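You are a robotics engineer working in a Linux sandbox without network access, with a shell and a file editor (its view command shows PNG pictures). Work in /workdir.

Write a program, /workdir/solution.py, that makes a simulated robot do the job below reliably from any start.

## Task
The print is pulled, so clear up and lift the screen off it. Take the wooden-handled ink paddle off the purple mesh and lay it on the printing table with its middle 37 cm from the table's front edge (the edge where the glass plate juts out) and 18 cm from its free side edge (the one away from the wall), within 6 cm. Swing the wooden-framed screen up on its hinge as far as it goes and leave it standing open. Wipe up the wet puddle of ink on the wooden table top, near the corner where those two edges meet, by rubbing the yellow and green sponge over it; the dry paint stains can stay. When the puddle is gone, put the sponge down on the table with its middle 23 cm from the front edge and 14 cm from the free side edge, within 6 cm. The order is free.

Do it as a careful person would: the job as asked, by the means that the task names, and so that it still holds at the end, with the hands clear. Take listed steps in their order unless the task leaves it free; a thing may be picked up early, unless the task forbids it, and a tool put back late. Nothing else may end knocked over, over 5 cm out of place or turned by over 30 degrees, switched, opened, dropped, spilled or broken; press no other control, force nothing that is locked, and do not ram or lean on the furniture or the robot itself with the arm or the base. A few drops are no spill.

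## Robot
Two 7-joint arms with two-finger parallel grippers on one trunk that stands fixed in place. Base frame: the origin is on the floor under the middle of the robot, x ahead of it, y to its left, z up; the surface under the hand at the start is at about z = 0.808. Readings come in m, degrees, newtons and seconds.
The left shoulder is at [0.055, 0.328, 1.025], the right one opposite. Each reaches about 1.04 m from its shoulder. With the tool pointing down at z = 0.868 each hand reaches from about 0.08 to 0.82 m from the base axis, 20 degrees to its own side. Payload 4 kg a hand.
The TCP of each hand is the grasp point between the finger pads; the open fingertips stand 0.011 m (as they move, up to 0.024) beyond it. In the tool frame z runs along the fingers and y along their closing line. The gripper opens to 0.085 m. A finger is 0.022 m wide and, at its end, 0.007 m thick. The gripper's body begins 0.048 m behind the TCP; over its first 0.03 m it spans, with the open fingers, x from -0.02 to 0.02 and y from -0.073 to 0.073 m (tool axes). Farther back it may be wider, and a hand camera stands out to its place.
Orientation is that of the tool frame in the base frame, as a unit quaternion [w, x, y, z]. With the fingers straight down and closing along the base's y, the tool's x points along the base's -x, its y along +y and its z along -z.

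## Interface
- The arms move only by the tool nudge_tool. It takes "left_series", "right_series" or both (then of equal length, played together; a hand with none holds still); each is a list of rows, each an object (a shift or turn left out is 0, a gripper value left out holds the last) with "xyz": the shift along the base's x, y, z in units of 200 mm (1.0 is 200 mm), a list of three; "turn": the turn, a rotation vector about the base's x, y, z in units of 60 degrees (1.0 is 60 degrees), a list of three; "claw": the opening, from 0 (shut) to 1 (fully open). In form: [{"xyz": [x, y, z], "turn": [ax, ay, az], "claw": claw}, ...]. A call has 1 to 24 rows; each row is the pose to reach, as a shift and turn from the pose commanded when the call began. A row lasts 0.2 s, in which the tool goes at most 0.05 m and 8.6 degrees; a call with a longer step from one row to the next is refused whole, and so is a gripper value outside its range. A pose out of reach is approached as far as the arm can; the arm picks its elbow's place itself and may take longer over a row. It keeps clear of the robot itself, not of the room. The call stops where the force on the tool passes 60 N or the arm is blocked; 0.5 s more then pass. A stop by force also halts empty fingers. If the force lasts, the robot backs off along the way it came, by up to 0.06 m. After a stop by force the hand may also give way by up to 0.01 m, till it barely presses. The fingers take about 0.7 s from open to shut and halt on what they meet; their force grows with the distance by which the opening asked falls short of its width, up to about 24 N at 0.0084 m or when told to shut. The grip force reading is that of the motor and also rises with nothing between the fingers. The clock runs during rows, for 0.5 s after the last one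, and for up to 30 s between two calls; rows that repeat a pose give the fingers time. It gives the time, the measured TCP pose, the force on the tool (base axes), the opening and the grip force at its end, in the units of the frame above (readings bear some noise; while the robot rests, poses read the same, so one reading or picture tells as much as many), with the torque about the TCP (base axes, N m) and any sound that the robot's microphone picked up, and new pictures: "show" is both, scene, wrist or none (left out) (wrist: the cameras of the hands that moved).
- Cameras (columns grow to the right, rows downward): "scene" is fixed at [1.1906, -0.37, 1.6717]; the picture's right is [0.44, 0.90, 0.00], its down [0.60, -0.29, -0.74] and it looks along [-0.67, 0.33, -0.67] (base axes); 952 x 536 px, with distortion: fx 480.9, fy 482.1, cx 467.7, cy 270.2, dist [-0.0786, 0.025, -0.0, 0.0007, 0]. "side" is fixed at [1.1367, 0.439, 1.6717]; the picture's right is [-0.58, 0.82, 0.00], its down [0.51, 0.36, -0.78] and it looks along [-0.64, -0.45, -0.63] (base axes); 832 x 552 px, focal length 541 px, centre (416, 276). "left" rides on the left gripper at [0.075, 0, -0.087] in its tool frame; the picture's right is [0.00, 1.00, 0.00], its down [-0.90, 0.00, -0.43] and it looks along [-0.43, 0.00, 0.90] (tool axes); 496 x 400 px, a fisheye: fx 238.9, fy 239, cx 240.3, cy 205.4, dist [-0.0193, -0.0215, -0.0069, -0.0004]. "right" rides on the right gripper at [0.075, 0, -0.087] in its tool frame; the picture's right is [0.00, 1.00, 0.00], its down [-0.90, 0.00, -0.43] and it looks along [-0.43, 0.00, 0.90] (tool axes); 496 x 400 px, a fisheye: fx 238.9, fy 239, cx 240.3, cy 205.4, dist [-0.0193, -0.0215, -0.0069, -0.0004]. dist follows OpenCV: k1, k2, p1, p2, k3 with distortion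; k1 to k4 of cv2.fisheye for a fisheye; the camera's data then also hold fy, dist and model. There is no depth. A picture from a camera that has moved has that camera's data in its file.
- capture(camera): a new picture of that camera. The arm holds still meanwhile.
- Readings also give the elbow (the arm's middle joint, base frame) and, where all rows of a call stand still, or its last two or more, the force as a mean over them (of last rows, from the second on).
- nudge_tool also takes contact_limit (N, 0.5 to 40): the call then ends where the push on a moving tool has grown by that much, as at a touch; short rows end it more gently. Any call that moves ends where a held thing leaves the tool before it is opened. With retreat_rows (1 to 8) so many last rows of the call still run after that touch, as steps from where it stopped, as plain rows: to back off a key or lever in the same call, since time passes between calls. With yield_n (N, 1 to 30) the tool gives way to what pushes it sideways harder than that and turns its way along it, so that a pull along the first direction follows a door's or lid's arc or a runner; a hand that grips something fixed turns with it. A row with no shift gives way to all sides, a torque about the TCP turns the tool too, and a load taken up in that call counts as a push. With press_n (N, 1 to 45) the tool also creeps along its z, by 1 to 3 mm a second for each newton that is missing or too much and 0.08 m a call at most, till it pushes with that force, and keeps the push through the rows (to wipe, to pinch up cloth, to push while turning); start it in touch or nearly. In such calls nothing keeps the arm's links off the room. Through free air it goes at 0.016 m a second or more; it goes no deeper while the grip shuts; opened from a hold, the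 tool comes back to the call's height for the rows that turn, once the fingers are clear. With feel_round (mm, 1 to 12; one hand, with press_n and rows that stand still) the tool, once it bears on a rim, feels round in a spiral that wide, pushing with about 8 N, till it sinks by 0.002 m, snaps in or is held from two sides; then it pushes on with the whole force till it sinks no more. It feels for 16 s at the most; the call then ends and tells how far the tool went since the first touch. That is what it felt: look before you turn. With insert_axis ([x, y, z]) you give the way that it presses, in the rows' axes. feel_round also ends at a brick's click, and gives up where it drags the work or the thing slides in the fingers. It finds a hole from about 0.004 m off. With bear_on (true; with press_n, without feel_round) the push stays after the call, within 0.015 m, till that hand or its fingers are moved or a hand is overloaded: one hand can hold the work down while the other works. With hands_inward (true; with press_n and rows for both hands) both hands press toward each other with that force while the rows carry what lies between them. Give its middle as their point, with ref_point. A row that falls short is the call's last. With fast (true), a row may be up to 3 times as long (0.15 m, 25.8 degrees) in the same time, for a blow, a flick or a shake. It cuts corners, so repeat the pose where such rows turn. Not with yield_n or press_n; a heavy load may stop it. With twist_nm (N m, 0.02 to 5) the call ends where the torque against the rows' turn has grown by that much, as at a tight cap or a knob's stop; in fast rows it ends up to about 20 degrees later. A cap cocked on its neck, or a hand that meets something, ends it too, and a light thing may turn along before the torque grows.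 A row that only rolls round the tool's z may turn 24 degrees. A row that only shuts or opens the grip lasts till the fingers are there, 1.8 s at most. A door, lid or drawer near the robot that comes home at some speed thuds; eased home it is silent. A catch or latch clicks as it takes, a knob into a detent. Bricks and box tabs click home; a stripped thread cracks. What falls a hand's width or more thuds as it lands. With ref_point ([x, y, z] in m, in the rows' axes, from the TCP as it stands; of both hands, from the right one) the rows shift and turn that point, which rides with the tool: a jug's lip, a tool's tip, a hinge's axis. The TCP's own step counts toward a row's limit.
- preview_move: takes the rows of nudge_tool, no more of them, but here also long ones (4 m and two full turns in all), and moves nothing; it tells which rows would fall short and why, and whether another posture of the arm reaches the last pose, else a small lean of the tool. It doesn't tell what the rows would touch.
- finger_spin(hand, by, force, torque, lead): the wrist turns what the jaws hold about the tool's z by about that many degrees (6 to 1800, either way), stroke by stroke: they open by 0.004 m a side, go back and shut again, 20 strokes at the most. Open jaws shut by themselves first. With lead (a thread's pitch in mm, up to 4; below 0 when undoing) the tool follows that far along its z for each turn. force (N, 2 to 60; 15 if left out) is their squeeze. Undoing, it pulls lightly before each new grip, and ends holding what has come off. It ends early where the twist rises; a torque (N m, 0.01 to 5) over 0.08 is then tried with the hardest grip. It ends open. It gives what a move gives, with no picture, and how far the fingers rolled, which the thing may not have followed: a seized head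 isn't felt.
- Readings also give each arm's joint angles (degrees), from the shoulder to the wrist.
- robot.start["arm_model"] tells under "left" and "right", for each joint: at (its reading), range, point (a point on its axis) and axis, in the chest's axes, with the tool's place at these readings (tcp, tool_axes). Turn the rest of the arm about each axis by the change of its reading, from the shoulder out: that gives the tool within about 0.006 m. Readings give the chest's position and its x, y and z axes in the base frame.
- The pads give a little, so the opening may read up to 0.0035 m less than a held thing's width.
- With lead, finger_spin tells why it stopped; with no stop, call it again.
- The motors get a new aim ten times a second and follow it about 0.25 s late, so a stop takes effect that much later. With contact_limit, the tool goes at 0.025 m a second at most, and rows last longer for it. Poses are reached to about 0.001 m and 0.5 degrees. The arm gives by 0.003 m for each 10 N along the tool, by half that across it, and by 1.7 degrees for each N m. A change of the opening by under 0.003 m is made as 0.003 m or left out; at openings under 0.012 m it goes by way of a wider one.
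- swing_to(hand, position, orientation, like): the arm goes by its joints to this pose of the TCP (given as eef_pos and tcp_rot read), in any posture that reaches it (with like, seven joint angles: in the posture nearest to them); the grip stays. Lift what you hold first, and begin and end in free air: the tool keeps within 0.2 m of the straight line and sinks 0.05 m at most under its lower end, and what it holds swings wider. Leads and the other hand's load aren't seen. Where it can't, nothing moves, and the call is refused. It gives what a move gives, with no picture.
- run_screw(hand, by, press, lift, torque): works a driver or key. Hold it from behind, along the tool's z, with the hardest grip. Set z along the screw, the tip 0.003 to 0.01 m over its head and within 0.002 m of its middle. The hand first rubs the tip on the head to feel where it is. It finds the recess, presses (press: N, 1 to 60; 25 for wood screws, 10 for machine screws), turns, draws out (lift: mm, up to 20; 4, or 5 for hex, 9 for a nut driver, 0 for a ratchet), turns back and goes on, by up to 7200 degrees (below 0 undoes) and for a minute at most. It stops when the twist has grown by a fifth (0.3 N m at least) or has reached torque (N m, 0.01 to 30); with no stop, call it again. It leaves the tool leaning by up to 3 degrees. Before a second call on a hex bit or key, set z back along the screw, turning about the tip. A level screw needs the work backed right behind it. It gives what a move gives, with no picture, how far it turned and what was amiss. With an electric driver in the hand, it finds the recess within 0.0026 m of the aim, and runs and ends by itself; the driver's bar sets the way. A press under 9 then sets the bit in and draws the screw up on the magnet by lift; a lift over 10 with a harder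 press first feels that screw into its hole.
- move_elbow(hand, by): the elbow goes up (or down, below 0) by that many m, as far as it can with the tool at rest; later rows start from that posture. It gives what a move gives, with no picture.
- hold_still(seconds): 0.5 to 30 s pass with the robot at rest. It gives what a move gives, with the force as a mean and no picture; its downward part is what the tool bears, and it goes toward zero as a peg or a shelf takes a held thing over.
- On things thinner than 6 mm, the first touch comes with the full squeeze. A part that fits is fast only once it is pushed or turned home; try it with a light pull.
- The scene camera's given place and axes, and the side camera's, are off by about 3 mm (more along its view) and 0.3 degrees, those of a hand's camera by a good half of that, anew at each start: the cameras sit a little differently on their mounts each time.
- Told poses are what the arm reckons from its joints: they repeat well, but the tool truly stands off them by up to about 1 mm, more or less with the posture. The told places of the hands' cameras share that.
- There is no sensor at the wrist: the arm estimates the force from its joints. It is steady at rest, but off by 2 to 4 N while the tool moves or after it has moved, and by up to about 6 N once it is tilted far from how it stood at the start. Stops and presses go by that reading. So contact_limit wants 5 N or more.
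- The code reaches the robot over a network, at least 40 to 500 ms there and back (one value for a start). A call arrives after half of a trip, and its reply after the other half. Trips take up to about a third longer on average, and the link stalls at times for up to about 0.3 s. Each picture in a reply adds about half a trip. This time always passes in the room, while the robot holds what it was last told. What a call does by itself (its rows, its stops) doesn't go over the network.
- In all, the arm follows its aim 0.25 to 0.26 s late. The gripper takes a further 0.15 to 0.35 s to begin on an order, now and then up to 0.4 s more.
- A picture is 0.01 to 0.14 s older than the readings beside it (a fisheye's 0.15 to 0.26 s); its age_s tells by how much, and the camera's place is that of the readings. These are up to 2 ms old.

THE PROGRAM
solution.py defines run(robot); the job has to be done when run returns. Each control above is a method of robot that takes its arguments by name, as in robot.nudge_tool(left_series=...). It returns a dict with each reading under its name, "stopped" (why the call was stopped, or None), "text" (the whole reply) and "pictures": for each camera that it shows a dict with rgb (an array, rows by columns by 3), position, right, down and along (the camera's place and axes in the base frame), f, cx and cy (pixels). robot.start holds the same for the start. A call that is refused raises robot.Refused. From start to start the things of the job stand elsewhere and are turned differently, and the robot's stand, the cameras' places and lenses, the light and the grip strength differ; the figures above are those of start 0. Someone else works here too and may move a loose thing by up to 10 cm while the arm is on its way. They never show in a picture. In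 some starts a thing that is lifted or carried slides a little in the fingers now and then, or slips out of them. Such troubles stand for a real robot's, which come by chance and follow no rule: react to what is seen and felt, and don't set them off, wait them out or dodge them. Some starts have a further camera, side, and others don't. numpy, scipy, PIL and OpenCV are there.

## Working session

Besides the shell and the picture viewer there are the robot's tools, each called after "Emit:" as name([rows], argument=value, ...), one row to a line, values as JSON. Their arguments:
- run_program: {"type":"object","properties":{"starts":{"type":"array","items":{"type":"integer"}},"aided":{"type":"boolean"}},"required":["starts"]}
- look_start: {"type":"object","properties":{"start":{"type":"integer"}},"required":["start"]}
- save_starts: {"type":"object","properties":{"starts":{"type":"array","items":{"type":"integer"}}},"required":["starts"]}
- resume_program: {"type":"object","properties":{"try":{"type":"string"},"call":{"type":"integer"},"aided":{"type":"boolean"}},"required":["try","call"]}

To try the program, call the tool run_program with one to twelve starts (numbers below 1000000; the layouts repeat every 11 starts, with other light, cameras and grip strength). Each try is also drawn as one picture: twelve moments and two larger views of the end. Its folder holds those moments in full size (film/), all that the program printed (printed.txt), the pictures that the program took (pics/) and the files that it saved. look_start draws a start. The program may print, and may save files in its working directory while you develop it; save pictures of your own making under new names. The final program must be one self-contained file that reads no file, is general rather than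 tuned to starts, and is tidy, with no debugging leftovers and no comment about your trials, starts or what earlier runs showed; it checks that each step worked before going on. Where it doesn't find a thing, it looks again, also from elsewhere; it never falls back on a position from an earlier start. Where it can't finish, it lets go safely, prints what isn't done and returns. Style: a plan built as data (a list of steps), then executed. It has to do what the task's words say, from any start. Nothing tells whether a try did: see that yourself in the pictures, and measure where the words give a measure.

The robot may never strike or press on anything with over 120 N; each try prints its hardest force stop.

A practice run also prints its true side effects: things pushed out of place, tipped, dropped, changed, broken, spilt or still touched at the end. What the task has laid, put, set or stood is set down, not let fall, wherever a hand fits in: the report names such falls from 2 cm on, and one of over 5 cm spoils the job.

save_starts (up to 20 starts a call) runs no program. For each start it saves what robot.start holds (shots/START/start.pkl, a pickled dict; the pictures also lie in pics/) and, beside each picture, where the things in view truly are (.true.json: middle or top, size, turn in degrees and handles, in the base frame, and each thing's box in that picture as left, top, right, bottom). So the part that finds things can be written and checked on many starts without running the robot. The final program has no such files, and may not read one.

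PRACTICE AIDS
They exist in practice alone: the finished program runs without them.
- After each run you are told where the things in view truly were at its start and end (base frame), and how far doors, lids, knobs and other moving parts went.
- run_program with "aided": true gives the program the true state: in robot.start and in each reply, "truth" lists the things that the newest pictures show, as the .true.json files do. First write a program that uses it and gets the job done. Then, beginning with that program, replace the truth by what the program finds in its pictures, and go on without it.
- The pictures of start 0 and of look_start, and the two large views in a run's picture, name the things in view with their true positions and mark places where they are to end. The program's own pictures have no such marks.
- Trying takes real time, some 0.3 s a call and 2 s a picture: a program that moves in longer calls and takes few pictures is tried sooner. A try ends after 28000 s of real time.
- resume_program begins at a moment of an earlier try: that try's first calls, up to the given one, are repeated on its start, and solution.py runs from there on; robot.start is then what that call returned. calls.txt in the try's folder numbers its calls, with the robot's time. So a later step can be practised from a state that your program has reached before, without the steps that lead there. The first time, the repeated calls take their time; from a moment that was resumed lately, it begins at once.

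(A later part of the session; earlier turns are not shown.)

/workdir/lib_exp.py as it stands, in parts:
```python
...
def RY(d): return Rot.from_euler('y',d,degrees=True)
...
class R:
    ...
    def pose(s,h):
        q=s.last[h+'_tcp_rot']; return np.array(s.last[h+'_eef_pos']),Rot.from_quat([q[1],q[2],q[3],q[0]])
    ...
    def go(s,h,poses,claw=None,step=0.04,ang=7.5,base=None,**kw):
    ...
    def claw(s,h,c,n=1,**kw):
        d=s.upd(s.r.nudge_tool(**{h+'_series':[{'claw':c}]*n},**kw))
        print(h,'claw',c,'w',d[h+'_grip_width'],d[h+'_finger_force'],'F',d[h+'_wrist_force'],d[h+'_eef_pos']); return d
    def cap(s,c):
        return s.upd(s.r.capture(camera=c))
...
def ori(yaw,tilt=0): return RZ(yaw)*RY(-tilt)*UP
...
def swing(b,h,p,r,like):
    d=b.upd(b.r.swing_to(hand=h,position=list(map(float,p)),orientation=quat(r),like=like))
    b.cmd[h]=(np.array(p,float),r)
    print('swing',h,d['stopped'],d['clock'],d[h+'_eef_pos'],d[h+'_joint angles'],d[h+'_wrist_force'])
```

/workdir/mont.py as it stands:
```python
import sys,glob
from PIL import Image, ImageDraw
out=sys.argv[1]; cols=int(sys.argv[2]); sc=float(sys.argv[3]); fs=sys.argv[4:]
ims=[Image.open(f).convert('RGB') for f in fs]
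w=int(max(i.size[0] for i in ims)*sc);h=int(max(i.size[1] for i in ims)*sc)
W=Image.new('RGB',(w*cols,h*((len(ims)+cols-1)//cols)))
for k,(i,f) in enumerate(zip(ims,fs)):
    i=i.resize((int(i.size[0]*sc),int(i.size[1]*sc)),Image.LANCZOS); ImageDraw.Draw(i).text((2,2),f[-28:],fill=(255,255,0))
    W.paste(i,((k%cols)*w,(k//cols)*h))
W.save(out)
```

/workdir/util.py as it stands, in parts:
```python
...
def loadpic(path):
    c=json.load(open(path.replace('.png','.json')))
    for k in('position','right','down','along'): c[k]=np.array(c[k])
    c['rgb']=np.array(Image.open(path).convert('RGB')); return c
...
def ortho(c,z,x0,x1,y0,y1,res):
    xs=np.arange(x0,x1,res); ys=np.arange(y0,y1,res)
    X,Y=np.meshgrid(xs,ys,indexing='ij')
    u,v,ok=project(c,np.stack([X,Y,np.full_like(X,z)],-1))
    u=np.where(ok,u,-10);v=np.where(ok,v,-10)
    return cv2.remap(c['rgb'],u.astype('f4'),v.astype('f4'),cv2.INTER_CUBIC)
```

Emit:
run_program(starts=[0], aided=true)

```text
start 0: the program ran to its end; ended at 66 s after 24 calls; force stops 0; side effects: screen was not taken as far as it goes; picture: runs/006_start0/film.png
truly, at the start (base frame, m): ink paddle middle [0.729, -0.237, 0.816], turned -90.0 degrees; left side of the printing table top [0.66, 0.14, 0.8], turned -90.0 degrees; printing screen middle [0.719, -0.303, 0.825], turned to -0.0 degrees (shut 0.0, open 68.0); sponge middle [0.699, 0.207, 0.816]; black shirt panel middle [0.604, -0.356, 0.805], its own corners [[0.34, -0.156, 0.805], [0.336, -0.554, 0.805], [0.869, -0.528, 0.805], [0.869, -0.191, 0.805]], 100% lying open
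truly, at the end (base frame, m): ink paddle middle [0.729, -0.237, 0.816], turned -90.0 degrees; left side of the printing table top [0.66, 0.14, 0.8], turned -90.0 degrees; printing screen middle [0.719, -0.303, 0.825], turned to -0.0 degrees (shut 0.0, open 68.0); sponge middle [0.662, 0.185, 0.816]; black shirt panel middle [0.604, -0.356, 0.805], its own corners [[0.34, -0.156, 0.805], [0.336, -0.554, 0.805], [0.869, -0.528, 0.805], [0.869, -0.191, 0.805]], 100% lying open
truly, parts that move: printing screen turns from 0 (shut) to 68 (open) degrees: -0 at the start, -0 to -0 on the way, -0 at the end
 F [-2.0, 0.4, 5.6] T [-0.02, -0.03, 0.05] w 0.0423 7.0 [32.4, 44.1, -3.7, 81.6, 3.8, 54.6, -37.0] 
left at [0.5107 0.0209 0.8344] err 0.0013 0.5 F [-1.8, 0.3, 5.7] T [0.0, -0.05, 0.06] w 0.0423 7.6 [32.4, 44.1, -3.8, 81.7, 3.8, 54.4, -37.0] 
left at [0.5112 0.1985 0.8316] err 0.0037 0.3 F [-0.5, -3.3, 5.3] T [-0.22, 0.0, 0.06] w 0.0428 7.7 [12.8, 36.4, -4.8, 99.0, 3.8, 44.7, -19.2] 
{'name': 'sponge', 'centre': [0.512, 0.196, 0.816], 'corners': [[0.555, 0.165, 0.804], [0.555, 0.227, 0.828], [0.468, 0.227, 0.828], [0.467, 0.165, 0.805]], 'top_z': 0.833}
left at [0.4583 0.1136 0.896 ] err 0.0056 0.3 F [0.1, -1.0, 0.7] T [0.21, -0.01, 0.01] w 0.042 6.6 [24.7, 29.1, -5.5, 97.7, 3.4, 53.6, -31.6] 
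{'name': 'sponge', 'centre': [0.458, 0.113, 0.874], 'corners': [[0.501, 0.081, 0.862], [0.501, 0.145, 0.862], [0.416, 0.145, 0.862], [0.415, 0.082, 0.861]], 'top_z': 0.893}
left at [0.5697 0.0228 0.8338] err 0.0031 0.3 F [-1.4, -0.1, 6.4] T [0.11, 0.0, 0.03] w 0.0428 8.1 [29.0, 50.0, -4.0, 69.2, 3.7, 61.1, -33.4] 
left at [0.5697 0.0231 0.8331] err 0.0036 0.2 F [-1.4, -0.3, 5.9] T [0.03, -0.06, 0.0] w 0.0428 8.0 [29.0, 50.0, -4.0, 69.3, 3.7, 60.9, -33.4] 
left at [0.5702 0.2002 0.8311] err 0.0036 0.3 F [-0.3, -3.2, 6.1] T [-0.1, -0.01, 0.03] w 0.0428 7.8 [11.1, 42.1, -4.9, 86.8, 4.0, 51.1, -17.1] 
{'name': 'sponge', 'centre': [0.571, 0.198, 0.816], 'corners': [[0.614, 0.167, 0.804], [0.614, 0.228, 0.828], [0.527, 0.229, 0.828], [0.527, 0.167, 0.804]], 'top_z': 0.833}
left at [0.4575 0.1139 0.8976] err 0.0052 0.6 F [-0.5, 0.6, 1.2] T [-0.09, -0.02, -0.04] w 0.042 6.8 [24.7, 29.0, -5.7, 97.6, 3.7, 54.1, -32.0] 
{'name': 'sponge', 'centre': [0.458, 0.113, 0.876], 'corners': [[0.5, 0.082, 0.863], [0.501, 0.145, 0.863], [0.415, 0.145, 0.864], [0.414, 0.082, 0.863]], 'top_z': 0.895}
left at [0.6599 0.1843 0.8322] err 0.0045 0.4 F [-1.7, -0.8, 6.8] T [0.16, 0.04, 0.0] w 0.0428 8.5 [12.0, 53.2, -3.7, 62.5, 3.6, 64.7, -15.8] 
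left claw 1 w 0.0853 0.0 F [0.3, -0.2, 0.6] [0.6604, 0.1846, 0.833]
{'name': 'sponge', 'centre': [0.662, 0.185, 0.816], 'corners': [[0.707, 0.155, 0.803], [0.707, 0.215, 0.817], [0.617, 0.215, 0.829], [0.617, 0.155, 0.803]], 'top_z': 0.832}
left at [0.5078 0.1136 0.9676] err 0.0049 0.6 F [-0.6, 1.0, 1.1] T [-0.08, 0.02, -0.09] w 0.0853 0.1 [29.5, 21.3, -1.3, 97.2, 11.0, 49.5, -37.3] 
{'name': 'sponge', 'centre': [0.662, 0.185, 0.816], 'corners': [[0.707, 0.155, 0.803], [0.707, 0.215, 0.817], [0.617, 0.215, 0.829], [0.617, 0.155, 0.803]], 'top_z': 0.832}
```

```bash
cd /workdir; head -14 runs/006_start0/printed.txt | cut -c1-200; python3 mont.py o.png 3 1 $(ls runs/006_start0/pics/*_left.png | tail -n +2 | sed -n '1p;3p;4p;6p;8p;10p'); python3 -c "
from util import *
ims=[ortho(loadpic(f),0.8,0.39,0.75,-0.06,0.36,0.001)[:360,:370] for f in sorted(glob.glob('runs/006_start0/pics/*_scene.png'))]
a=np.array(Image.open('o.png')); b=np.hstack(ims); W=max(a.shape[1],b.shape[1])
pad=lambda i:np.pad(i,((0,0),(0,W-i.shape[1]),(0,0)))
Image.fromarray(np.vstack([pad(a),pad(b)])).save('o.png')"
```

```text
swing left None 8.6 [0.4995, 0.2997, 1.0801] [2.1, 17.9, -2.2, 78.6, 0.5, 83.6, -4.3] [-1.0, 0.5, 1.0]
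left at [0.6993 0.2064 0.9199] err 0.0007 0.2 F [-1.2, -0.4, -0.1] T [-0.02, -0.2, -0.03] w 0.0853 0.1 [14.1, 53.9, 9.7, 44.1, -7.8, 82.5, -63.5] 
left at [0.6991 0.2071 0.8302] err 0.0002 0.3 F [-1.0, 0.3, 1.1] T [-0.07, -0.17, 0.09] w 0.0853 0.1 [14.3, 57.8, 9.2, 52.8, -8.4, 69.9, -62.5] 
left claw 0.6470588235294117 w 0.0568 3.9 F [-0.7, 0.4, 3.2] [0.699, 0.2072, 0.831]
left claw 0.5882352941176471 w 0.0524 5.1 F [-0.9, 0.4, 3.9] [0.699, 0.2072, 0.8315]
left claw 0.5294117647058822 w 0.0472 6.5 F [-0.9, 0.7, 4.7] [0.6994, 0.2071, 0.832]
left claw 0.47058823529411764 w 0.0428 7.9 F [-1.0, 0.8, 5.5] [0.6996, 0.207, 0.8325]
left at [0.7    0.2063 0.8604] err 0.0013 0.2 F [-0.6, -0.6, 1.4] T [0.01, 0.0, -0.02] w 0.042 6.3 [14.4, 56.1, 9.6, 50.6, -8.2, 73.6, -63.3] 
{'name': 'sponge', 'centre': [0.701, 0.206, 0.839], 'corners': [[0.751, 0.224, 0.827], [0.698, 0.259, 0.826], [0.651, 0.187, 0.826], [0.703, 0.152, 0.827]], 'top_z': 0.858}
left at [0.5405 0.019  0.8368] err 0.0021 0.1 F [-0.8, 1.3, 3.7] T [-0.25, -0.07, 0.02] w 0.0423 6.9 [31.1, 46.8, -3.2, 75.4, 2.8, 57.9, -34.9] 
left at [0.5406 0.0194 0.8345] err 0.0010 0.2 F [-1.3, 1.2, 5.5] T [-0.19, -0.1, 0.04] w 0.0423 7.4 [31.0, 47.0, -3.2, 75.5, 2.8, 57.6, -34.9] 
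left at [0.5404 0.1981 0.8321] err 0.0027 0.5 F [-0.3, -3.3, 5.0] T [-0.02, -0.04, -0.09] w 0.0428 7.8 [12.3, 39.1, -4.2, 93.1, 3.1, 47.8, -17.8] 
{'name': 'sponge', 'centre': [0.541, 0.196, 0.816], 'corners': [[0.584, 0.165, 0.805], [0.584, 0.227, 0.828], [0.497, 0.227, 0.828], [0.497, 0.165, 0.804]], 'top_z': 0.833}
left at [0.4597 0.1116 0.8982] err 0.0024 0.6 F [0.4, 0.2, 0.8] T [-0.01, 0.07, 0.03] w 0.042 6.6 [25.6, 29.0, -4.7, 97.3, 3.4, 54.0, -31.4] 
```

View /workdir/o.png

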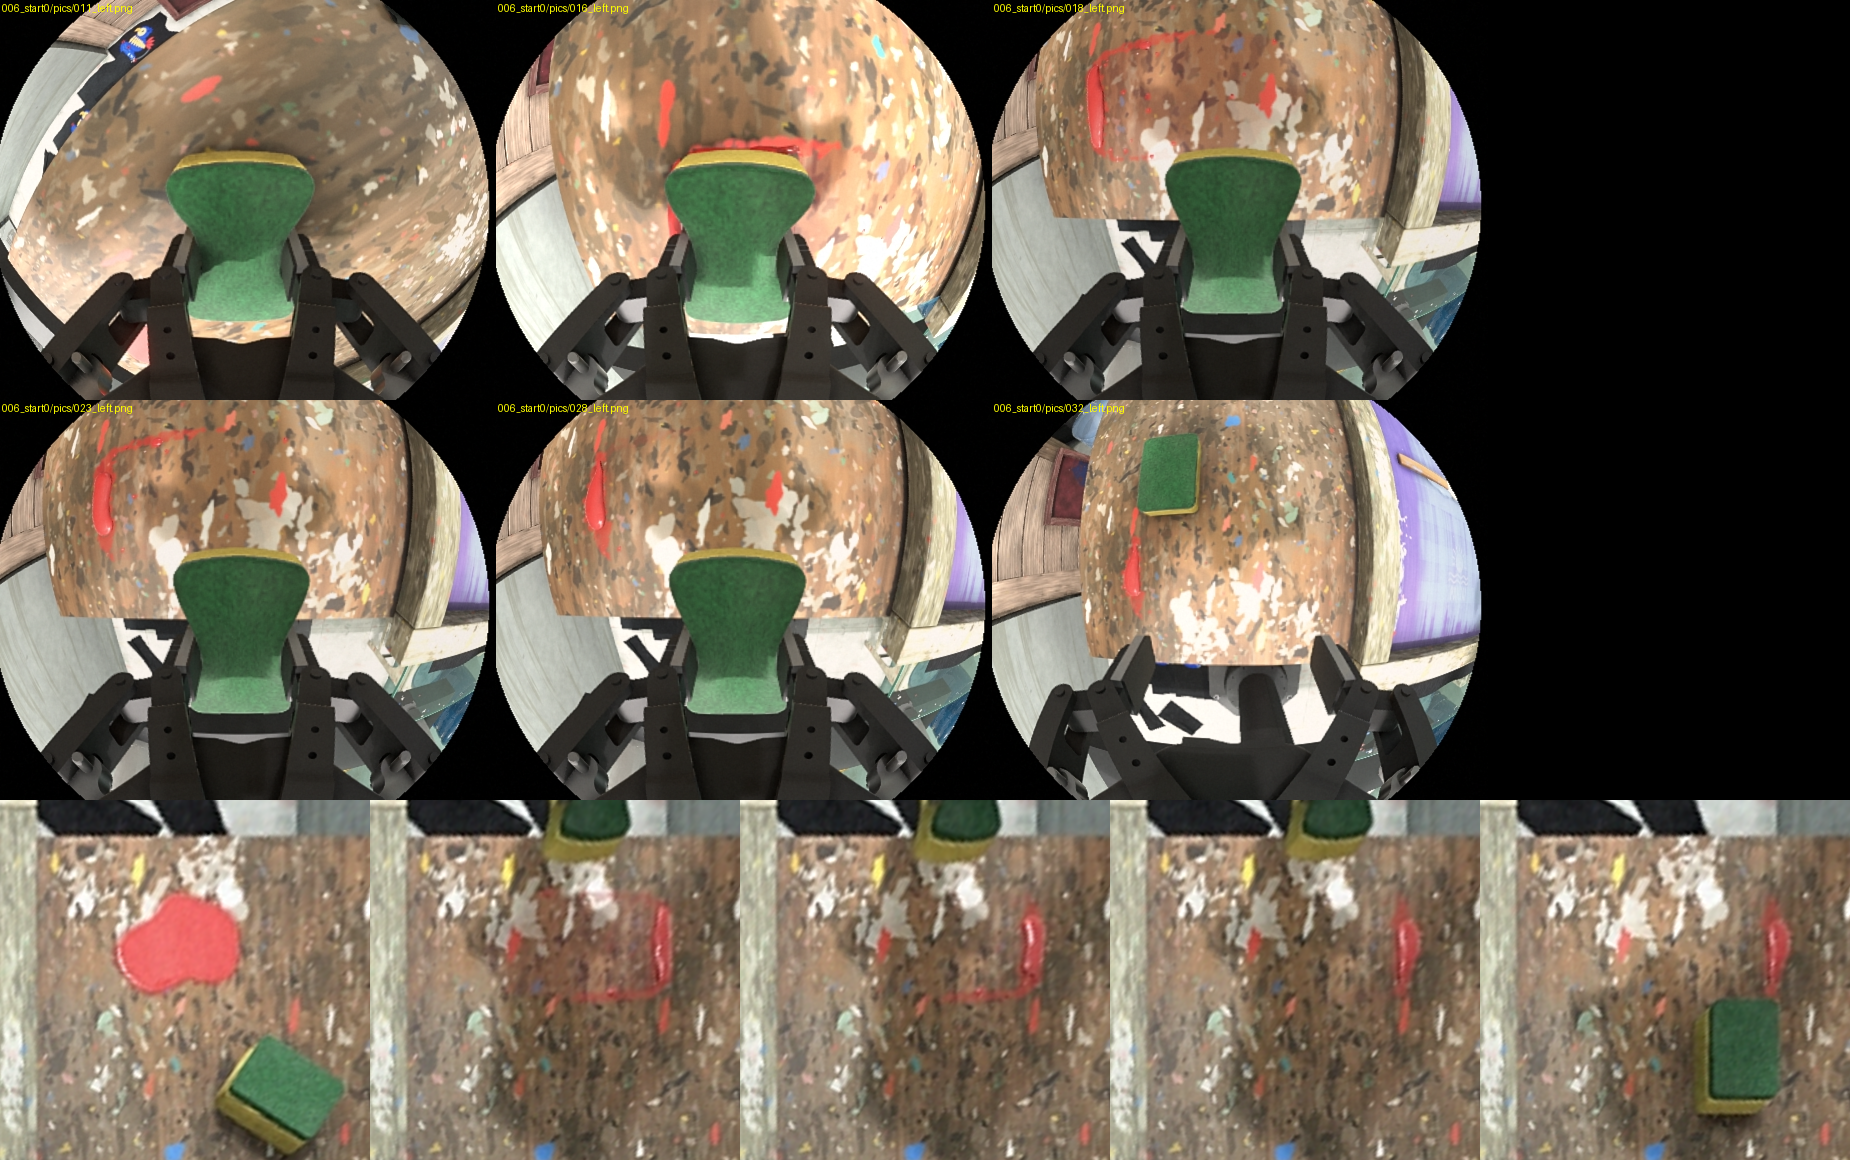

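```bash
cd /workdir; cat > e1.py <<'E'
def run(robot):
    b=R(robot)
    sc=b.T['printing screen']; piv=np.array(sc['pivot']); F=piv[0]-0.615; S=piv[1]+0.62
    swing(b,'left',(0.5,0.30,1.08),ori(0),[0,20,0,80,0,80,0])
    swing(b,'right',(0.5,-0.33,1.08),ori(0),[0,20,0,80,0,80,0])
    def on(th,r,y,h): 
        p=piv+RY(th).apply([-r,0,h]); p[1]=y; return p
    yr=piv[1]-0.05; r0=ori(-90)
    b.go('right',[(on(0,0.624,yr,0.10),r0)],claw=0.88)
    b.go('right',[(on(0,0.624,yr,0.008),r0)])
    b.claw('right',0)
    yl=piv[1]+0.255-0.028
    def push(th,gap=0):
        f=(th-15)/53; r=ori(-60+32*f,90+15*f); n=RY(th).apply([0,0,1]); nl=r.inv().apply(n)
        tip=np.array([0.011*np.sign(nl[0]),0.007*np.clip(nl[1]*5,-1,1),0.024]); tip[0]=0.011*np.clip(nl[0]*5,-1,1)
        return on(th,0.62,yl,-0.022-gap)-r.apply(tip),r
    p,r=push(15,0.015); d=r.apply([0,0,1])
    b.go('left',[(p-0.09*d+(0,0,0.03),r)],claw=0)
    b.go('right',[(on(t,0.624,yr,0.008),RY(t)*r0) for t in range(1,16)],step=0.02,show='both')
    b.go('left',[(p-0.07*d,r)],show='both')
    b.go('left',[(p,r)],show='both',step=0.02)
    b.go('left',[push(15,0)],show='both')
    b.claw('right',0.88); b.cap('scene'); print(b.T['printing screen']['now'])
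    b.go('right',[(on(15,0.624,yr,0.08),RY(15)*r0),((0.33,-0.40,1.12),r0)],show='both')
    for a0,a1 in ((15,25),(25,35),(35,40),(40,45),(45,50),(50,55),(55,60),(60,65),(65,67)):
        b.go('left',[push(t) for t in np.arange(a0+1,a1+0.1,1)],show='both'); print(a1,b.T.get('printing screen',{}).get('now'),b.last['text'][-200:] if 'sound' in b.last['text'] else '')
    b.go('left',[push(t) for t in np.arange(67.25,71,0.25)],contact_limit=8,show='both'); print(b.T['printing screen']['now'])
    p,r=b.pose('left'); 
    print('tip err',[(t,np.round(push(t)[0]-p,4)) for t in (67.5,68,68.5)])
    b.go('left',[(p-0.1*r.apply([0,0,1]),r)],show='both'); robot.hold_still(seconds=3); b.cap('scene');print(b.T['printing screen']['now'])
    b.go('left',[((0.5,0.2,1.15),ori(-30,60))],show='both')
E
cat lib_exp.py e1.py > solution.py
```

```text
(no output)
```

Emit:
run_program(starts=[3], aided=true)

```text
start 3: the program ran to its end; ended at 67 s after 27 calls; force stops 0; side effects: sponge was laid on the spill, not wiped over it; picture: runs/007_start3/film.png
truly, at the start (base frame, m): ink paddle middle [0.807, -0.195, 0.816], turned -121.0 degrees; left side of the printing table top [0.76, 0.19, 0.8], turned -90.0 degrees; printing screen middle [0.819, -0.253, 0.825], turned to -0.0 degrees (shut 0.0, open 68.0); sponge middle [0.759, 0.14, 0.816]
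truly, at the end (base frame, m): ink paddle middle [1.096, -0.198, 0.913], turned -91.0 degrees; left side of the printing table top [0.76, 0.19, 0.8], turned -90.0 degrees; printing screen middle [1.016, -0.253, 1.132], turned to 68.0 degrees (shut 0.0, open 68.0); sponge middle [0.759, 0.14, 0.816]
truly, parts that move: printing screen turns from 0 (shut) to 68 (open) degrees: -0 at the start, -0 to 68 on the way, 68 at the end
.0007 0.3 F [-1.3, 1.9, 0.2] T [0.2, 0.34, -0.12] w 0.0 32.2 [-31.5, 86.3, -68.1, 129.4, 33.2, -42.9, 61.0] 
right claw 0.88 w 0.0748 0.2 F [-1.5, -0.5, -1.1] [0.5451, -0.3003, 1.0022]
15.0
right at [ 0.3298 -0.4006  1.1195] err 0.0008 0.2 F [0.2, 0.0, 0.7] T [-0.11, 0.09, -0.01] w 0.0748 0.0 [6.6, -5.5, 19.2, 98.0, 1.8, 87.4, -77.7] 
left at [ 0.5541 -0.0079  1.0622] err 0.0005 0.4 F [-1.5, -0.4, 0.4] T [0.43, 0.46, 0.12] w 0.0 33.2 [-29.4, 72.6, -76.4, 128.6, 18.9, -47.6, 57.8] 
25 25.1 
left at [ 0.6036 -0.0112  1.1561] err 0.0006 0.4 F [-2.9, 0.3, 0.7] T [0.43, 0.52, -0.05] w 0.0 32.3 [-28.4, 61.9, -81.9, 120.1, 8.9, -45.0, 54.1] 
35 35.0 
left at [ 0.6349 -0.0118  1.1989] err 0.0010 0.2 F [-2.7, 2.1, 0.9] T [0.33, 0.57, -0.16] w 0.0 33.2 [-27.4, 58.2, -83.1, 114.0, 5.1, -42.8, 54.0] 
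40 40.0 
left at [ 0.6696 -0.0133  1.2409] err 0.0006 0.1 F [-3.3, 2.9, 1.1] T [0.23, 0.46, -0.2] w 0.0 33.4 [-25.3, 54.7, -82.5, 106.5, 1.8, -40.1, 53.2] 
45 45.1 
left at [ 0.7082 -0.0147  1.2778] err 0.0001 0.3 F [-2.7, 1.0, 2.4] T [0.24, 0.54, -0.05] w 0.0 33.3 [-22.5, 52.8, -81.2, 97.9, -1.4, -36.3, 54.2] 
50 50.0 
left at [ 0.7499 -0.0161  1.3124] err 0.0006 0.1 F [-1.2, 2.0, 1.7] T [0.21, 0.4, -0.16] w 0.0 32.7 [-18.3, 51.9, -78.7, 88.2, -4.1, -33.2, 56.2] 
55 55.1 
left at [ 0.7944 -0.0172  1.3415] err 0.0005 0.3 F [-3.1, 1.2, 3.4] T [0.34, 0.73, -0.02] w 0.0 33.5 [-13.2, 51.8, -74.6, 77.4, -5.9, -29.5, 57.0] 
60 60.0 
left at [ 0.8415 -0.0191  1.368 ] err 0.0003 0.3 F [-0.6, 1.8, 3.7] T [0.27, 0.68, -0.09] w 0.0 32.6 [-7.0, 53.3, -70.8, 64.6, -8.2, -24.9, 60.5] 
65 65.0 
left at [ 0.8609 -0.0187  1.3782] err 0.0008 0.2 F [-1.2, 2.3, 4.9] T [0.49, 0.81, -0.27] w 0.0 33.1 [-4.0, 53.6, -68.2, 58.7, -10.1, -22.8, 61.5] 
67 67.1 
STOP stopped in row 6 (left hand): the force on the tool changed by as much as was asked; the commanded pose now lies on the row's line, as far along as the tool got
left at [ 0.8699 -0.0186  1.3832] err 0.0315 1.9 F [-2.8, 0.6, 1.8] T [0.15, 0.47, 0.13] w 0.0 33.1 [-2.7, 54.3, -67.4, 55.8, -9.5, -21.9, 61.6] 
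68.0
tip err [(67.5, array([-0.0042, -0.0006, -0.0015])), (68, array([ 0.0006, -0.0007,  0.0012])), (68.5, array([ 0.0054, -0.0008,  0.004 ]))]
left at [0.785  0.0262 1.3582] err 0.0013 0.5 F [-1.3, 2.0, 3.8] T [0.55, 0.7, -0.27] w 0.0 32.4 [-17.0, 48.5, -74.5, 82.6, -6.8, -36.3, 55.7] 
68.0
left at [0.4994 0.2001 1.15  ] err 0.0006 0.4 F [-2.7, 1.5, 3.6] T [0.14, 0.13, 0.19] w 0.0 33.3 [-111.1, 18.7, -124.7, 124.7, -26.1, 10.1, 46.4]
```

```bash
cd /workdir; cat $(ls -d runs/* | tail -1)/printed.txt | cut -c1-220
```

```text
swing left None 8.5 [0.4995, 0.2998, 1.0798] [2.7, 17.5, -1.3, 79.2, 0.3, 82.9, -4.2] [-1.2, 1.0, -0.1]
swing right None 16.7 [0.4997, -0.3301, 1.0798] [-1.7, 17.8, -2.1, 78.7, 0.5, 83.6, -0.4] [-0.4, -0.2, 0.5]
right at [ 0.521  -0.3001  0.932 ] err 0.0001 0.4 F [0.1, 0.7, 1.6] T [-0.35, -0.19, 0.08] w 0.0752 0.1 [13.9, 27.3, 15.2, 93.5, -7.8, 60.5, -86.6] 
right at [ 0.5204 -0.3002  0.8397] err 0.0007 0.1 F [-1.2, -0.9, 0.5] T [-0.16, -0.11, 0.12] w 0.0752 0.1 [12.5, 34.9, 13.5, 100.6, -10.8, 45.9, -83.7] 
right claw 0 w 0.0428 40.8 F [0.1, 0.5, -0.1] [0.5214, -0.3001, 0.8402]
left at [0.4728 0.0716 0.9758] err 0.0009 0.2 F [-1.1, 1.6, 2.1] T [0.3, 0.38, 0.04] w 0.0 33.0 [-46.2, 85.0, -67.4, 140.1, 38.3, -39.3, 60.2] 
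right at [ 0.5446 -0.3001  1.0014] err 0.0003 0.2 F [1.0, 0.2, -6.8] T [-0.24, -0.24, -0.1] w 0.0428 41.1 [10.7, 37.6, 15.6, 63.8, -8.7, 94.5, -86.6] 
left at [0.4838 0.0549 0.9449] err 0.0009 0.3 F [-1.4, 1.0, 1.7] T [0.24, 0.29, 0.08] w 0.0 33.1 [-42.9, 90.1, -64.8, 136.9, 40.2, -40.1, 63.0] 
left at [ 0.5184 -0.0059  0.9456] err 0.0002 0.3 F [-2.4, 1.4, 3.9] T [0.39, 0.65, 0.24] w 0.0 33.3 [-31.5, 88.7, -66.7, 129.4, 34.9, -43.6, 62.2] 
left at [ 0.5222 -0.006   0.9596] err 0.0007 0.3 F [-1.3, 1.9, 0.2] T [0.2, 0.34, -0.12] w 0.0 32.2 [-31.5, 86.3, -68.1, 129.4, 33.2, -42.9, 61.0] 
right claw 0.88 w 0.0748 0.2 F [-1.5, -0.5, -1.1] [0.5451, -0.3003, 1.0022]
15.0
right at [ 0.3298 -0.4006  1.1195] err 0.0008 0.2 F [0.2, 0.0, 0.7] T [-0.11, 0.09, -0.01] w 0.0748 0.0 [6.6, -5.5, 19.2, 98.0, 1.8, 87.4, -77.7] 
left at [ 0.5541 -0.0079  1.0622] err 0.0005 0.4 F [-1.5, -0.4, 0.4] T [0.43, 0.46, 0.12] w 0.0 33.2 [-29.4, 72.6, -76.4, 128.6, 18.9, -47.6, 57.8] 
25 25.1 
left at [ 0.6036 -0.0112  1.1561] err 0.0006 0.4 F [-2.9, 0.3, 0.7] T [0.43, 0.52, -0.05] w 0.0 32.3 [-28.4, 61.9, -81.9, 120.1, 8.9, -45.0, 54.1] 
35 35.0 
left at [ 0.6349 -0.0118  1.1989] err 0.0010 0.2 F [-2.7, 2.1, 0.9] T [0.33, 0.57, -0.16] w 0.0 33.2 [-27.4, 58.2, -83.1, 114.0, 5.1, -42.8, 54.0] 
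40 40.0 
left at [ 0.6696 -0.0133  1.2409] err 0.0006 0.1 F [-3.3, 2.9, 1.1] T [0.23, 0.46, -0.2] w 0.0 33.4 [-25.3, 54.7, -82.5, 106.5, 1.8, -40.1, 53.2] 
45 45.1 
left at [ 0.7082 -0.0147  1.2778] err 0.0001 0.3 F [-2.7, 1.0, 2.4] T [0.24, 0.54, -0.05] w 0.0 33.3 [-22.5, 52.8, -81.2, 97.9, -1.4, -36.3, 54.2] 
50 50.0 
left at [ 0.7499 -0.0161  1.3124] err 0.0006 0.1 F [-1.2, 2.0, 1.7] T [0.21, 0.4, -0.16] w 0.0 32.7 [-18.3, 51.9, -78.7, 88.2, -4.1, -33.2, 56.2] 
55 55.1 
left at [ 0.7944 -0.0172  1.3415] err 0.0005 0.3 F [-3.1, 1.2, 3.4] T [0.34, 0.73, -0.02] w 0.0 33.5 [-13.2, 51.8, -74.6, 77.4, -5.9, -29.5, 57.0] 
60 60.0 
left at [ 0.8415 -0.0191  1.368 ] err 0.0003 0.3 F [-0.6, 1.8, 3.7] T [0.27, 0.68, -0.09] w 0.0 32.6 [-7.0, 53.3, -70.8, 64.6, -8.2, -24.9, 60.5] 
65 65.0 
left at [ 0.8609 -0.0187  1.3782] err 0.0008 0.2 F [-1.2, 2.3, 4.9] T [0.49, 0.81, -0.27] w 0.0 33.1 [-4.0, 53.6, -68.2, 58.7, -10.1, -22.8, 61.5] 
67 67.1 
STOP stopped in row 6 (left hand): the force on the tool changed by as much as was asked; the commanded pose now lies on the row's line, as far along as the tool got
left at [ 0.8699 -0.0186  1.3832] err 0.0315 1.9 F [-2.8, 0.6, 1.8] T [0.15, 0.47, 0.13] w 0.0 33.1 [-2.7, 54.3, -67.4, 55.8, -9.5, -21.9, 61.6] 
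68.0
tip err [(67.5, array([-0.0042, -0.0006, -0.0015])), (68, array([ 0.0006, -0.0007,  0.0012])), (68.5, array([ 0.0054, -0.0008,  0.004 ]))]
left at [0.785  0.0262 1.3582] err 0.0013 0.5 F [-1.3, 2.0, 3.8] T [0.55, 0.7, -0.27] w 0.0 32.4 [-17.0, 48.5, -74.5, 82.6, -6.8, -36.3, 55.7] 
68.0
left at [0.4994 0.2001 1.15  ] err 0.0006 0.4 F [-2.7, 1.5, 3.6] T [0.14, 0.13, 0.19] w 0.0 33.3 [-111.1, 18.7, -124.7, 124.7, -26.1, 10.1, 46.4] 
```

```bash
cd /workdir; ls runs/007_start3/pics/*_left.png | wc -l; python3 mont.py o.png 4 0.8 $(ls runs/007_start3/pics/*_left.png | tail -n +2 | sed -n '1p;2p;3p;4p;7p;10p;13p;14p'); python3 mont.py o2.png 3 0.65 $(ls runs/007_start3/pics/*_scene.png | tail -n +2 | sed -n '1p;4p;6p;10p;16p;19p')
```

```text
16
```

View /workdir/o.png

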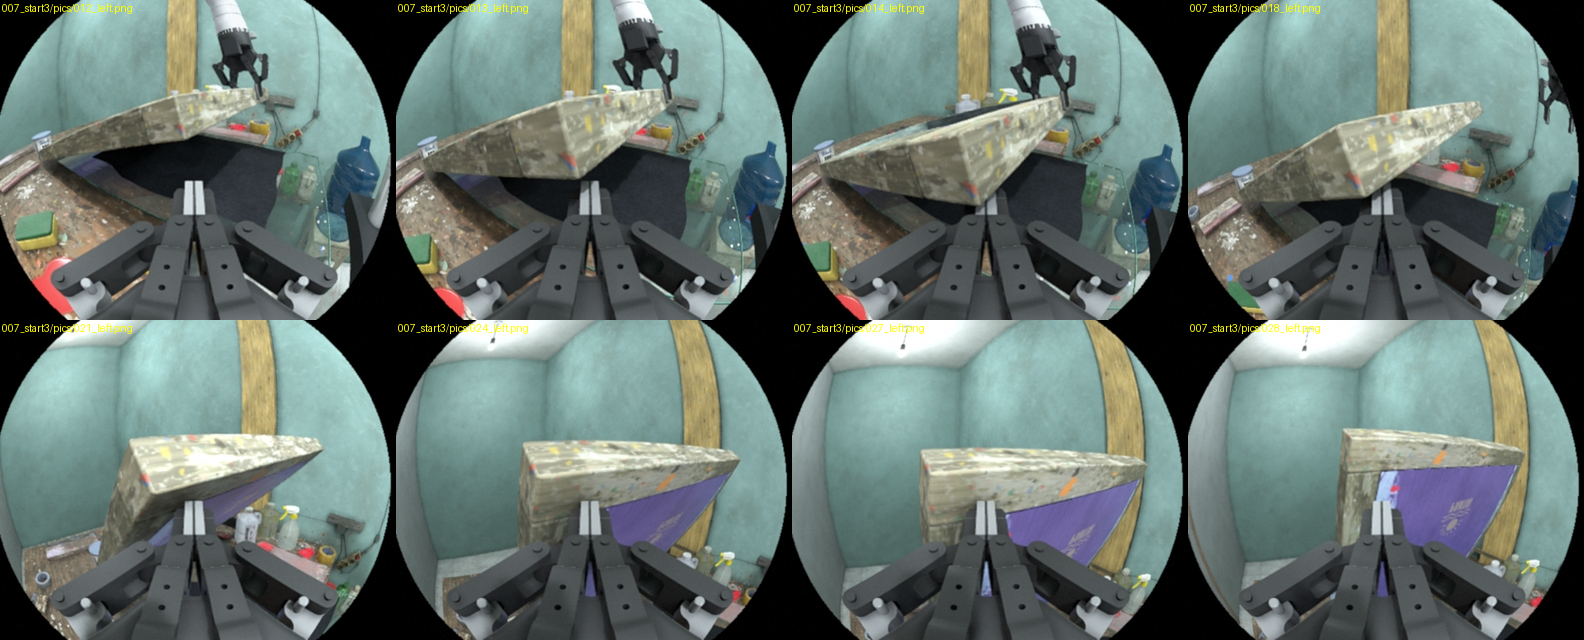

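View /workdir/o2.png

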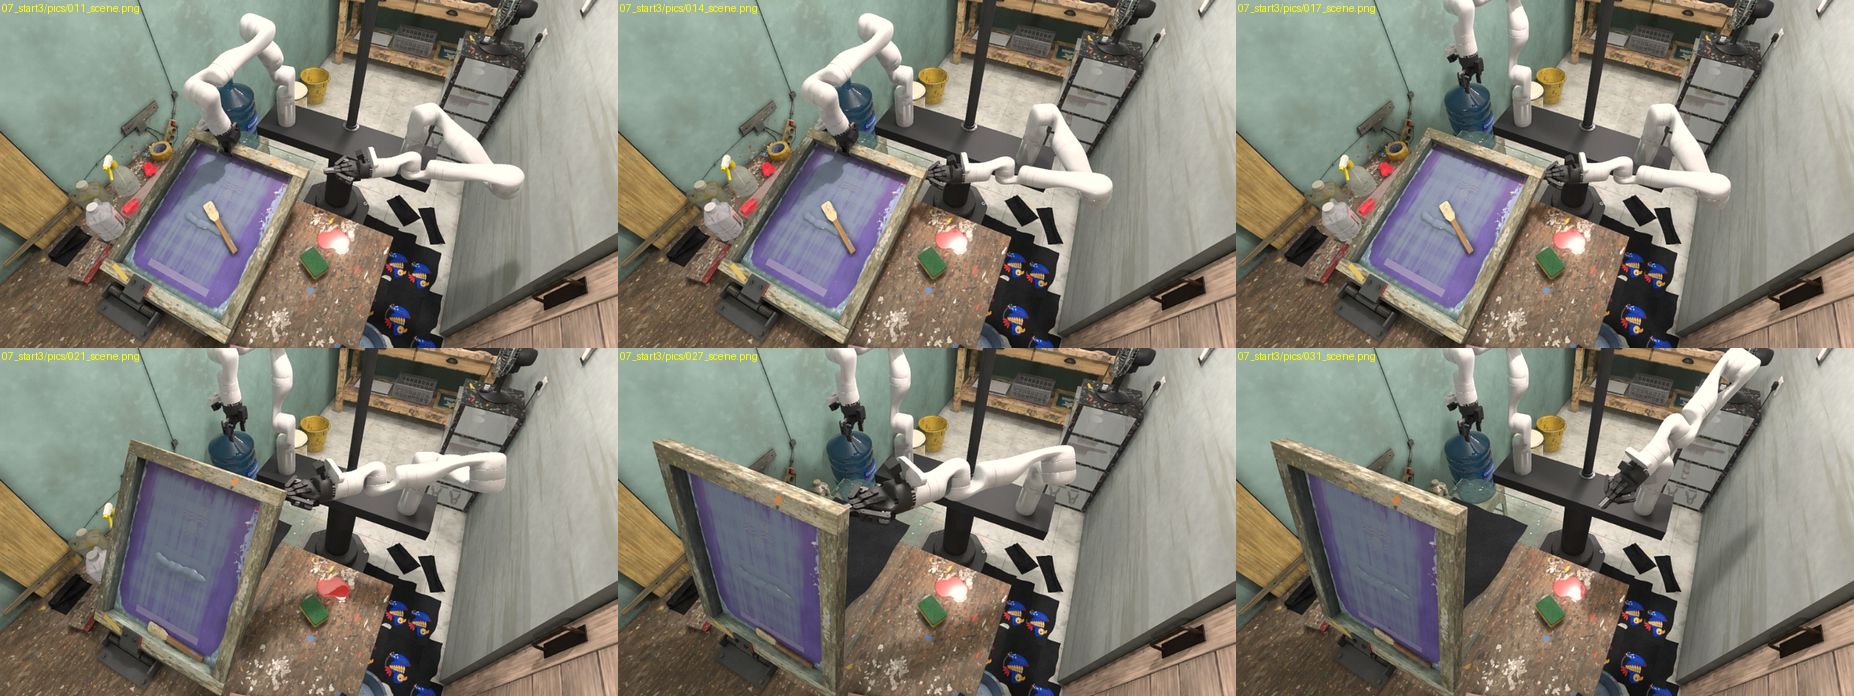

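```bash
cd /workdir; cat > e1.py <<'E'
def sponge(b):
    sp=b.T['sponge']; c=np.array(sp['centre']); cs=np.array(sp['corners'])[:,:2]
    e=[cs[1]-cs[0],cs[2]-cs[1]]; e=max(e,key=np.linalg.norm); yaw=(np.degrees(np.arctan2(e[1],e[0]))+90)%180-90
    print('sponge',c,yaw,sp['top_z']); return c,yaw
def run(robot):
    b=R(robot)
    sc=b.T['printing screen']; piv=np.array(sc['pivot']); F=piv[0]-0.615; S=piv[1]+0.62
    c,yaw=sponge(b)
    swing(b,'left',(0.5,0.30,1.08),ori(0),[0,20,0,80,0,80,0])
    look=((F+0.09,S-0.21,0.96),ori(0,20))
    b.go('left',[look],show='wrist')
    tilt=0
    if c[0]>0.9:
        az=np.degrees(np.arctan2(c[1]-0.328,c[0]-0.055)); r=ori(az,42)
        low=r.apply([-0.011,0,0.021]); g=np.array([c[0],c[1],0.832-0.005])-low
        b.go('left',[(g-0.08*r.apply([0,0,1]),r)],claw=0.5,show='wrist')
        b.go('left',[(g+(0,0,0.02),r),(g,r)],step=0.01,show='wrist'); sponge(b)
        b.go('left',[(g+(-0.17,0,0),r)],step=0.012,show='wrist'); sponge(b)
        b.go('left',[(g+(-0.17,0,0.06),r)],show='wrist',claw=1); c,yaw=sponge(b)
        tilt=0
    elif c[0]>0.85: tilt=38
    r=ori(yaw,tilt); z0=0.830 if tilt==0 else 0.809-r.apply([-0.011,0,0.0218])[2]
    g=np.array([c[0],c[1],z0]); g[:2]-=r.apply([0,0,0.008])[:2]
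    b.go('left',[(g-0.09*r.apply([0,0,1]),r)],show='wrist')
    b.go('left',[(g,r)],step=0.02)
    b.claw('left',0.04/0.085,show='wrist')
    b.go('left',[(g+(0,0,0.025),r)]); r=ori(0,tilt)
    C=np.array([F+0.112,S-0.212,z0]); C[:2]-=r.apply([0,0,0.008])[:2]
    th=np.linspace(0,6*np.pi,120); rad=np.interp(th,[0,1.5*np.pi,6*np.pi],[1,1,0])
    path=[(C+(0.052*k*np.cos(t),0.072*k*np.sin(t),0),r) for t,k in zip(th,rad)]
    b.go('left',[(path[0][0]+(0,0,0.025),r)],show='wrist'); sponge(b)
    b.go('left',[path[0]],step=0.01)
    for i in range(0,120,40):
        b.go('left',path[i:i+40],step=0.0065,show='both'); sponge(b)
    b.go('left',[(C+(0,0,0.025),r),((F+0.23,S-0.14,z0+0.025),r),((F+0.23,S-0.14,z0+0.003),r)],step=0.02)
    b.claw('left',1)
    b.go('left',[((F+0.23,S-0.14,0.90),r),look],show='both'); sponge(b)
E
cat lib_exp.py e1.py > solution.py
```

```text
(no output)
```

Emit:
run_program(starts=[10,1], aided=true)

```text
start 10: the program ran to its end; ended at 86 s after 25 calls; force stops 0; side effects: screen was not taken as far as it goes; picture: runs/008_start10/film.png
truly, at the start (base frame, m): ink paddle middle [0.682, -0.149, 0.816], turned 63.0 degrees; left side of the printing table top [0.76, 0.19, 0.8], turned -90.0 degrees; printing screen middle [0.819, -0.253, 0.825], turned to -0.0 degrees (shut 0.0, open 68.0); sponge middle [0.948, 0.19, 0.816]
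truly, at the end (base frame, m): ink paddle middle [0.682, -0.149, 0.816], turned 63.0 degrees; left side of the printing table top [0.76, 0.19, 0.8], turned -90.0 degrees; printing screen middle [0.819, -0.253, 0.825], turned to -0.0 degrees (shut 0.0, open 68.0); sponge middle [0.757, 0.23, 0.816]; black rag middle [0.998, 0.326, 0.806], its own corners [[0.97, 0.358, 0.8], [0.991, 0.357, 0.806], [1.044, 0.314, 0.806], [1.032, 0.335, 0.8]], 36% lying open
truly, parts that move: printing screen turns from 0 (shut) to 68 (open) degrees: -0 at the start, -0 to -0 on the way, -0 at the end
, -6.0, 58.4, 10.2, 24.7, -6.7] 
left at [0.9424 0.1909 0.8521] err 0.0021 0.3 F [-2.0, -0.3, 3.4] T [-0.04, -0.26, -0.02] w 0.0428 0.2 [6.9, 67.9, -6.3, 41.6, 9.7, 28.6, -5.1] 
sponge [0.948 0.19  0.816] 72.57013718233213 0.832
left at [0.7733 0.1915 0.8513] err 0.0018 0.4 F [0.3, -0.9, 4.7] T [0.05, -0.2, -0.05] w 0.0428 0.0 [13.7, 46.8, 3.3, 91.0, 8.9, -0.1, -12.7] 
sponge [0.783 0.19  0.817] 73.17859010995915 0.835
left at [0.7722 0.1905 0.9098] err 0.0004 0.1 F [-2.9, 1.6, 1.3] T [-0.28, -0.33, -0.21] w 0.0853 0.1 [12.8, 41.2, 1.5, 88.7, 9.0, 8.2, -11.8] 
sponge [0.779 0.191 0.816] 72.99205304459264 0.832
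left at [0.7775 0.1914 0.9185] err 0.0022 10.6 F [0.4, -0.6, 0.0] T [-0.01, 0.01, -0.01] w 0.0853 0.1 [12.6, 72.8, 18.1, 2.3, -14.4, 100.5, -75.1] 
left at [0.7766 0.1915 0.8289] err 0.0027 10.6 F [-2.3, 1.1, -0.8] T [-0.18, -0.43, -0.02] w 0.0853 0.1 [15.9, 69.2, 17.4, 28.0, -13.3, 79.2, -72.1] 
left claw 0.47058823529411764 w 0.0425 7.8 F [-3.2, -0.8, 1.4] [0.7776, 0.1909, 0.8319]
left at [0.7768 0.1911 0.8531] err 0.0029 10.6 F [-0.4, 0.1, -1.2] T [-0.1, -0.21, -0.01] w 0.0422 7.0 [15.5, 69.0, 17.5, 24.0, -13.1, 83.5, -72.7] 
left at [0.6922 0.158  0.8539] err 0.0021 10.4 F [-0.5, 0.1, 0.0] T [-0.03, -0.08, 0.01] w 0.0422 6.7 [13.8, 53.2, 0.2, 58.2, -3.6, 63.9, -3.4] 
sponge [0.693 0.157 0.834] -3.4064437549947115 0.853
left at [0.6927 0.1583 0.8316] err 0.0021 10.4 F [-3.7, 0.9, 5.6] T [-0.21, -0.43, 0.1] w 0.0425 7.9 [13.6, 54.6, 0.1, 59.7, -3.7, 61.0, -3.2] 
left at [0.6862 0.1484 0.831 ] err 0.0037 11.0 F [-3.9, -4.4, 4.2] T [0.17, -0.6, 0.1] w 0.0425 7.5 [14.3, 54.1, -0.3, 60.9, -3.6, 60.2, -3.6] 
sponge [0.686 0.146 0.816] -4.653351587268389 0.833
left at [0.6637 0.1535 0.831 ] err 0.0034 10.9 F [-1.4, -5.1, 4.1] T [0.38, -0.23, -0.13] w 0.0425 7.4 [14.2, 51.0, -0.7, 67.7, -3.4, 56.5, -3.5] 
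sponge [0.664 0.151 0.816] -4.037710620977123 0.833
left at [0.6401 0.1553 0.8307] err 0.0034 11.0 F [-2.1, -3.8, 4.1] T [0.02, -0.34, 0.02] w 0.0425 7.5 [14.5, 48.1, -0.8, 74.0, -3.3, 53.1, -3.9] 
sponge [0.64  0.153 0.816] -5.314545669944778 0.833
left at [0.7583 0.2304 0.8335] err 0.0018 10.8 F [0.4, -2.0, 2.5] T [0.29, 0.05, -0.02] w 0.0425 7.7 [6.2, 63.4, -0.5, 39.9, -3.5, 72.5, 3.7] 
left claw 1 w 0.0847 0.0 F [-2.6, -0.6, -0.8] [0.7575, 0.2304, 0.8312]
left at [0.6175 0.1598 0.9584] err 0.0030 10.5 F [-2.0, 0.4, -0.4] T [-0.1, -0.35, -0.03] w 0.0847 0.1 [21.1, 26.4, 3.4, 94.3, 3.5, 35.5, -11.2] 
sponge [0.757 0.23  0.816] -1.930587441167006 0.832

start 1: the program ran to its end; ended at 69 s after 21 calls; force stops 0; side effects: screen was not taken as far as it goes; picture: runs/008_start1/film.png
truly, at the start (base frame, m): ink paddle middle [0.756, -0.22, 0.816], turned 27.0 degrees; left side of the printing table top [0.71, 0.19, 0.8], turned -90.0 degrees; printing screen middle [0.769, -0.253, 0.825], turned to -0.0 degrees (shut 0.0, open 68.0); sponge middle [0.877, 0.121, 0.816]; black shirt panel middle [0.654, -0.306, 0.805], its own corners [[0.39, -0.106, 0.805], [0.386, -0.504, 0.805], [0.919, -0.478, 0.805], [0.919, -0.141, 0.805]], 100% lying open
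truly, at the end (base frame, m): ink paddle middle [0.756, -0.22, 0.816], turned 27.0 degrees; left side of the printing table top [0.71, 0.19, 0.8], turned -90.0 degrees; printing screen middle [0.769, -0.253, 0.825], turned to -0.0 degrees (shut 0.0, open 68.0); sponge middle [0.716, 0.23, 0.816]; black shirt panel middle [0.654, -0.306, 0.805], its own corners [[0.39, -0.106, 0.805], [0.386, -0.504, 0.805], [0.919, -0.478, 0.805], [0.919, -0.141, 0.805]], 100% lying open; black rag middle [0.948, 0.326, 0.806], its own corners [[0.92, 0.358, 0.8], [0.941, 0.357, 0.806], [0.994, 0.314, 0.806], [0.982, 0.335, 0.8]], 36% lying open
truly, parts that move: printing screen turns from 0 (shut) to 68 (open) degrees: -0 at the start, -0 to -0 on the way, -0 at the end
sponge [0.877 0.121 0.816] -26.565051177077976 0.832
swing left None 8.4 [0.5002, 0.2997, 1.0796] [1.9, 18.0, -2.7, 78.6, 0.9, 83.5, -4.6] [0.8, -0.6, -0.5]
left at [0.5701 0.1604 0.96  ] err 0.0004 0.5 F [0.4, 1.1, -1.0] T [-0.14, -0.09, -0.12] w 0.0851 0.0 [21.1, 23.8, -2.1, 96.5, 12.8, 42.3, -31.1] 
left at [0.8228 0.148  0.9048] err 0.0010 0.2 F [-1.1, 1.7, -0.5] T [-0.2, -0.34, -0.35] w 0.0851 0.0 [-1.3, 52.2, -22.3, 67.2, 12.7, 26.3, 10.2] 
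left at [0.8729 0.1231 0.8349] err 0.0020 0.3 F [-0.3, 2.3, 0.5] T [-0.1, -0.09, -0.4] w 0.0851 0.1 [2.8, 64.3, -20.6, 53.7, 13.3, 27.3, 11.0] 
left claw 0.47058823529411764 w 0.042 7.0 F [-2.7, 3.2, 3.3] [0.8728, 0.1234, 0.8373]
left at [0.8717 0.1232 0.8582] err 0.0009 0.2 F [-2.1, 2.3, -2.2] T [-0.19, -0.41, -0.06] w 0.0416 5.2 [2.9, 62.5, -20.8, 53.1, 12.9, 29.8, 10.9] 
left at [0.6391 0.1572 0.8572] err 0.0011 0.2 F [-0.9, 2.4, -0.5] T [-0.16, -0.34, -0.46] w 0.0416 5.6 [41.6, 38.3, 25.8, 110.3, 0.7, -0.8, -26.7] 
sponge [0.647 0.158 0.833] 0.6661999701831292 0.851
left at [0.6398 0.1584 0.8356] err 0.0028 0.4 F [-2.4, 1.9, 4.0] T [-0.25, -0.39, -0.17] w 0.042 6.8 [41.0, 41.0, 25.2, 111.2, 0.1, -4.6, -27.1] 
left at [0.634  0.1475 0.8354] err 0.0045 0.4 F [-1.0, -2.0, 3.8] T [-0.26, -0.27, -0.18] w 0.042 6.6 [42.1, 40.9, 24.8, 111.5, -8.7, -4.7, -19.2] 
sponge [0.642 0.145 0.816] 0.6510603802294952 0.833
left at [0.6114 0.1532 0.8353] err 0.0040 0.4 F [-0.7, -1.0, 4.4] T [-0.39, 0.01, -0.1] w 0.042 6.8 [43.0, 39.2, 24.5, 116.0, -13.0, -7.5, -15.1] 
sponge [0.619 0.151 0.816] 0.0 0.833
left at [0.5874 0.1561 0.8351] err 0.0029 0.3 F [-3.0, -0.7, 3.2] T [-0.18, -0.44, -0.14] w 0.042 6.4 [45.1, 37.8, 25.2, 120.1, -14.4, -9.7, -14.6] 
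sponge [0.594 0.155 0.816] 0.6585431775635868 0.833
left at [0.7105 0.2296 0.8383] err 0.0024 0.3 F [-1.1, -0.2, 1.4] T [-0.05, -0.28, 0.07] w 0.042 6.6 [20.7, 42.8, 12.9, 101.7, -6.4, -1.0, -7.9] 
left claw 1 w 0.0851 0.0 F [-0.5, 0.1, -1.2] [0.7101, 0.2299, 0.8351]
left at [0.57   0.1603 0.9601] err 0.0003 0.2 F [-2.0, 0.6, -2.0] T [-0.04, -0.52, 0.03] w 0.0851 0.1 [37.7, 24.0, 21.3, 97.7, -2.8, 40.8, -17.7] 
sponge [0.716 0.23  0.816] 0.6437457141753669 0.832
```

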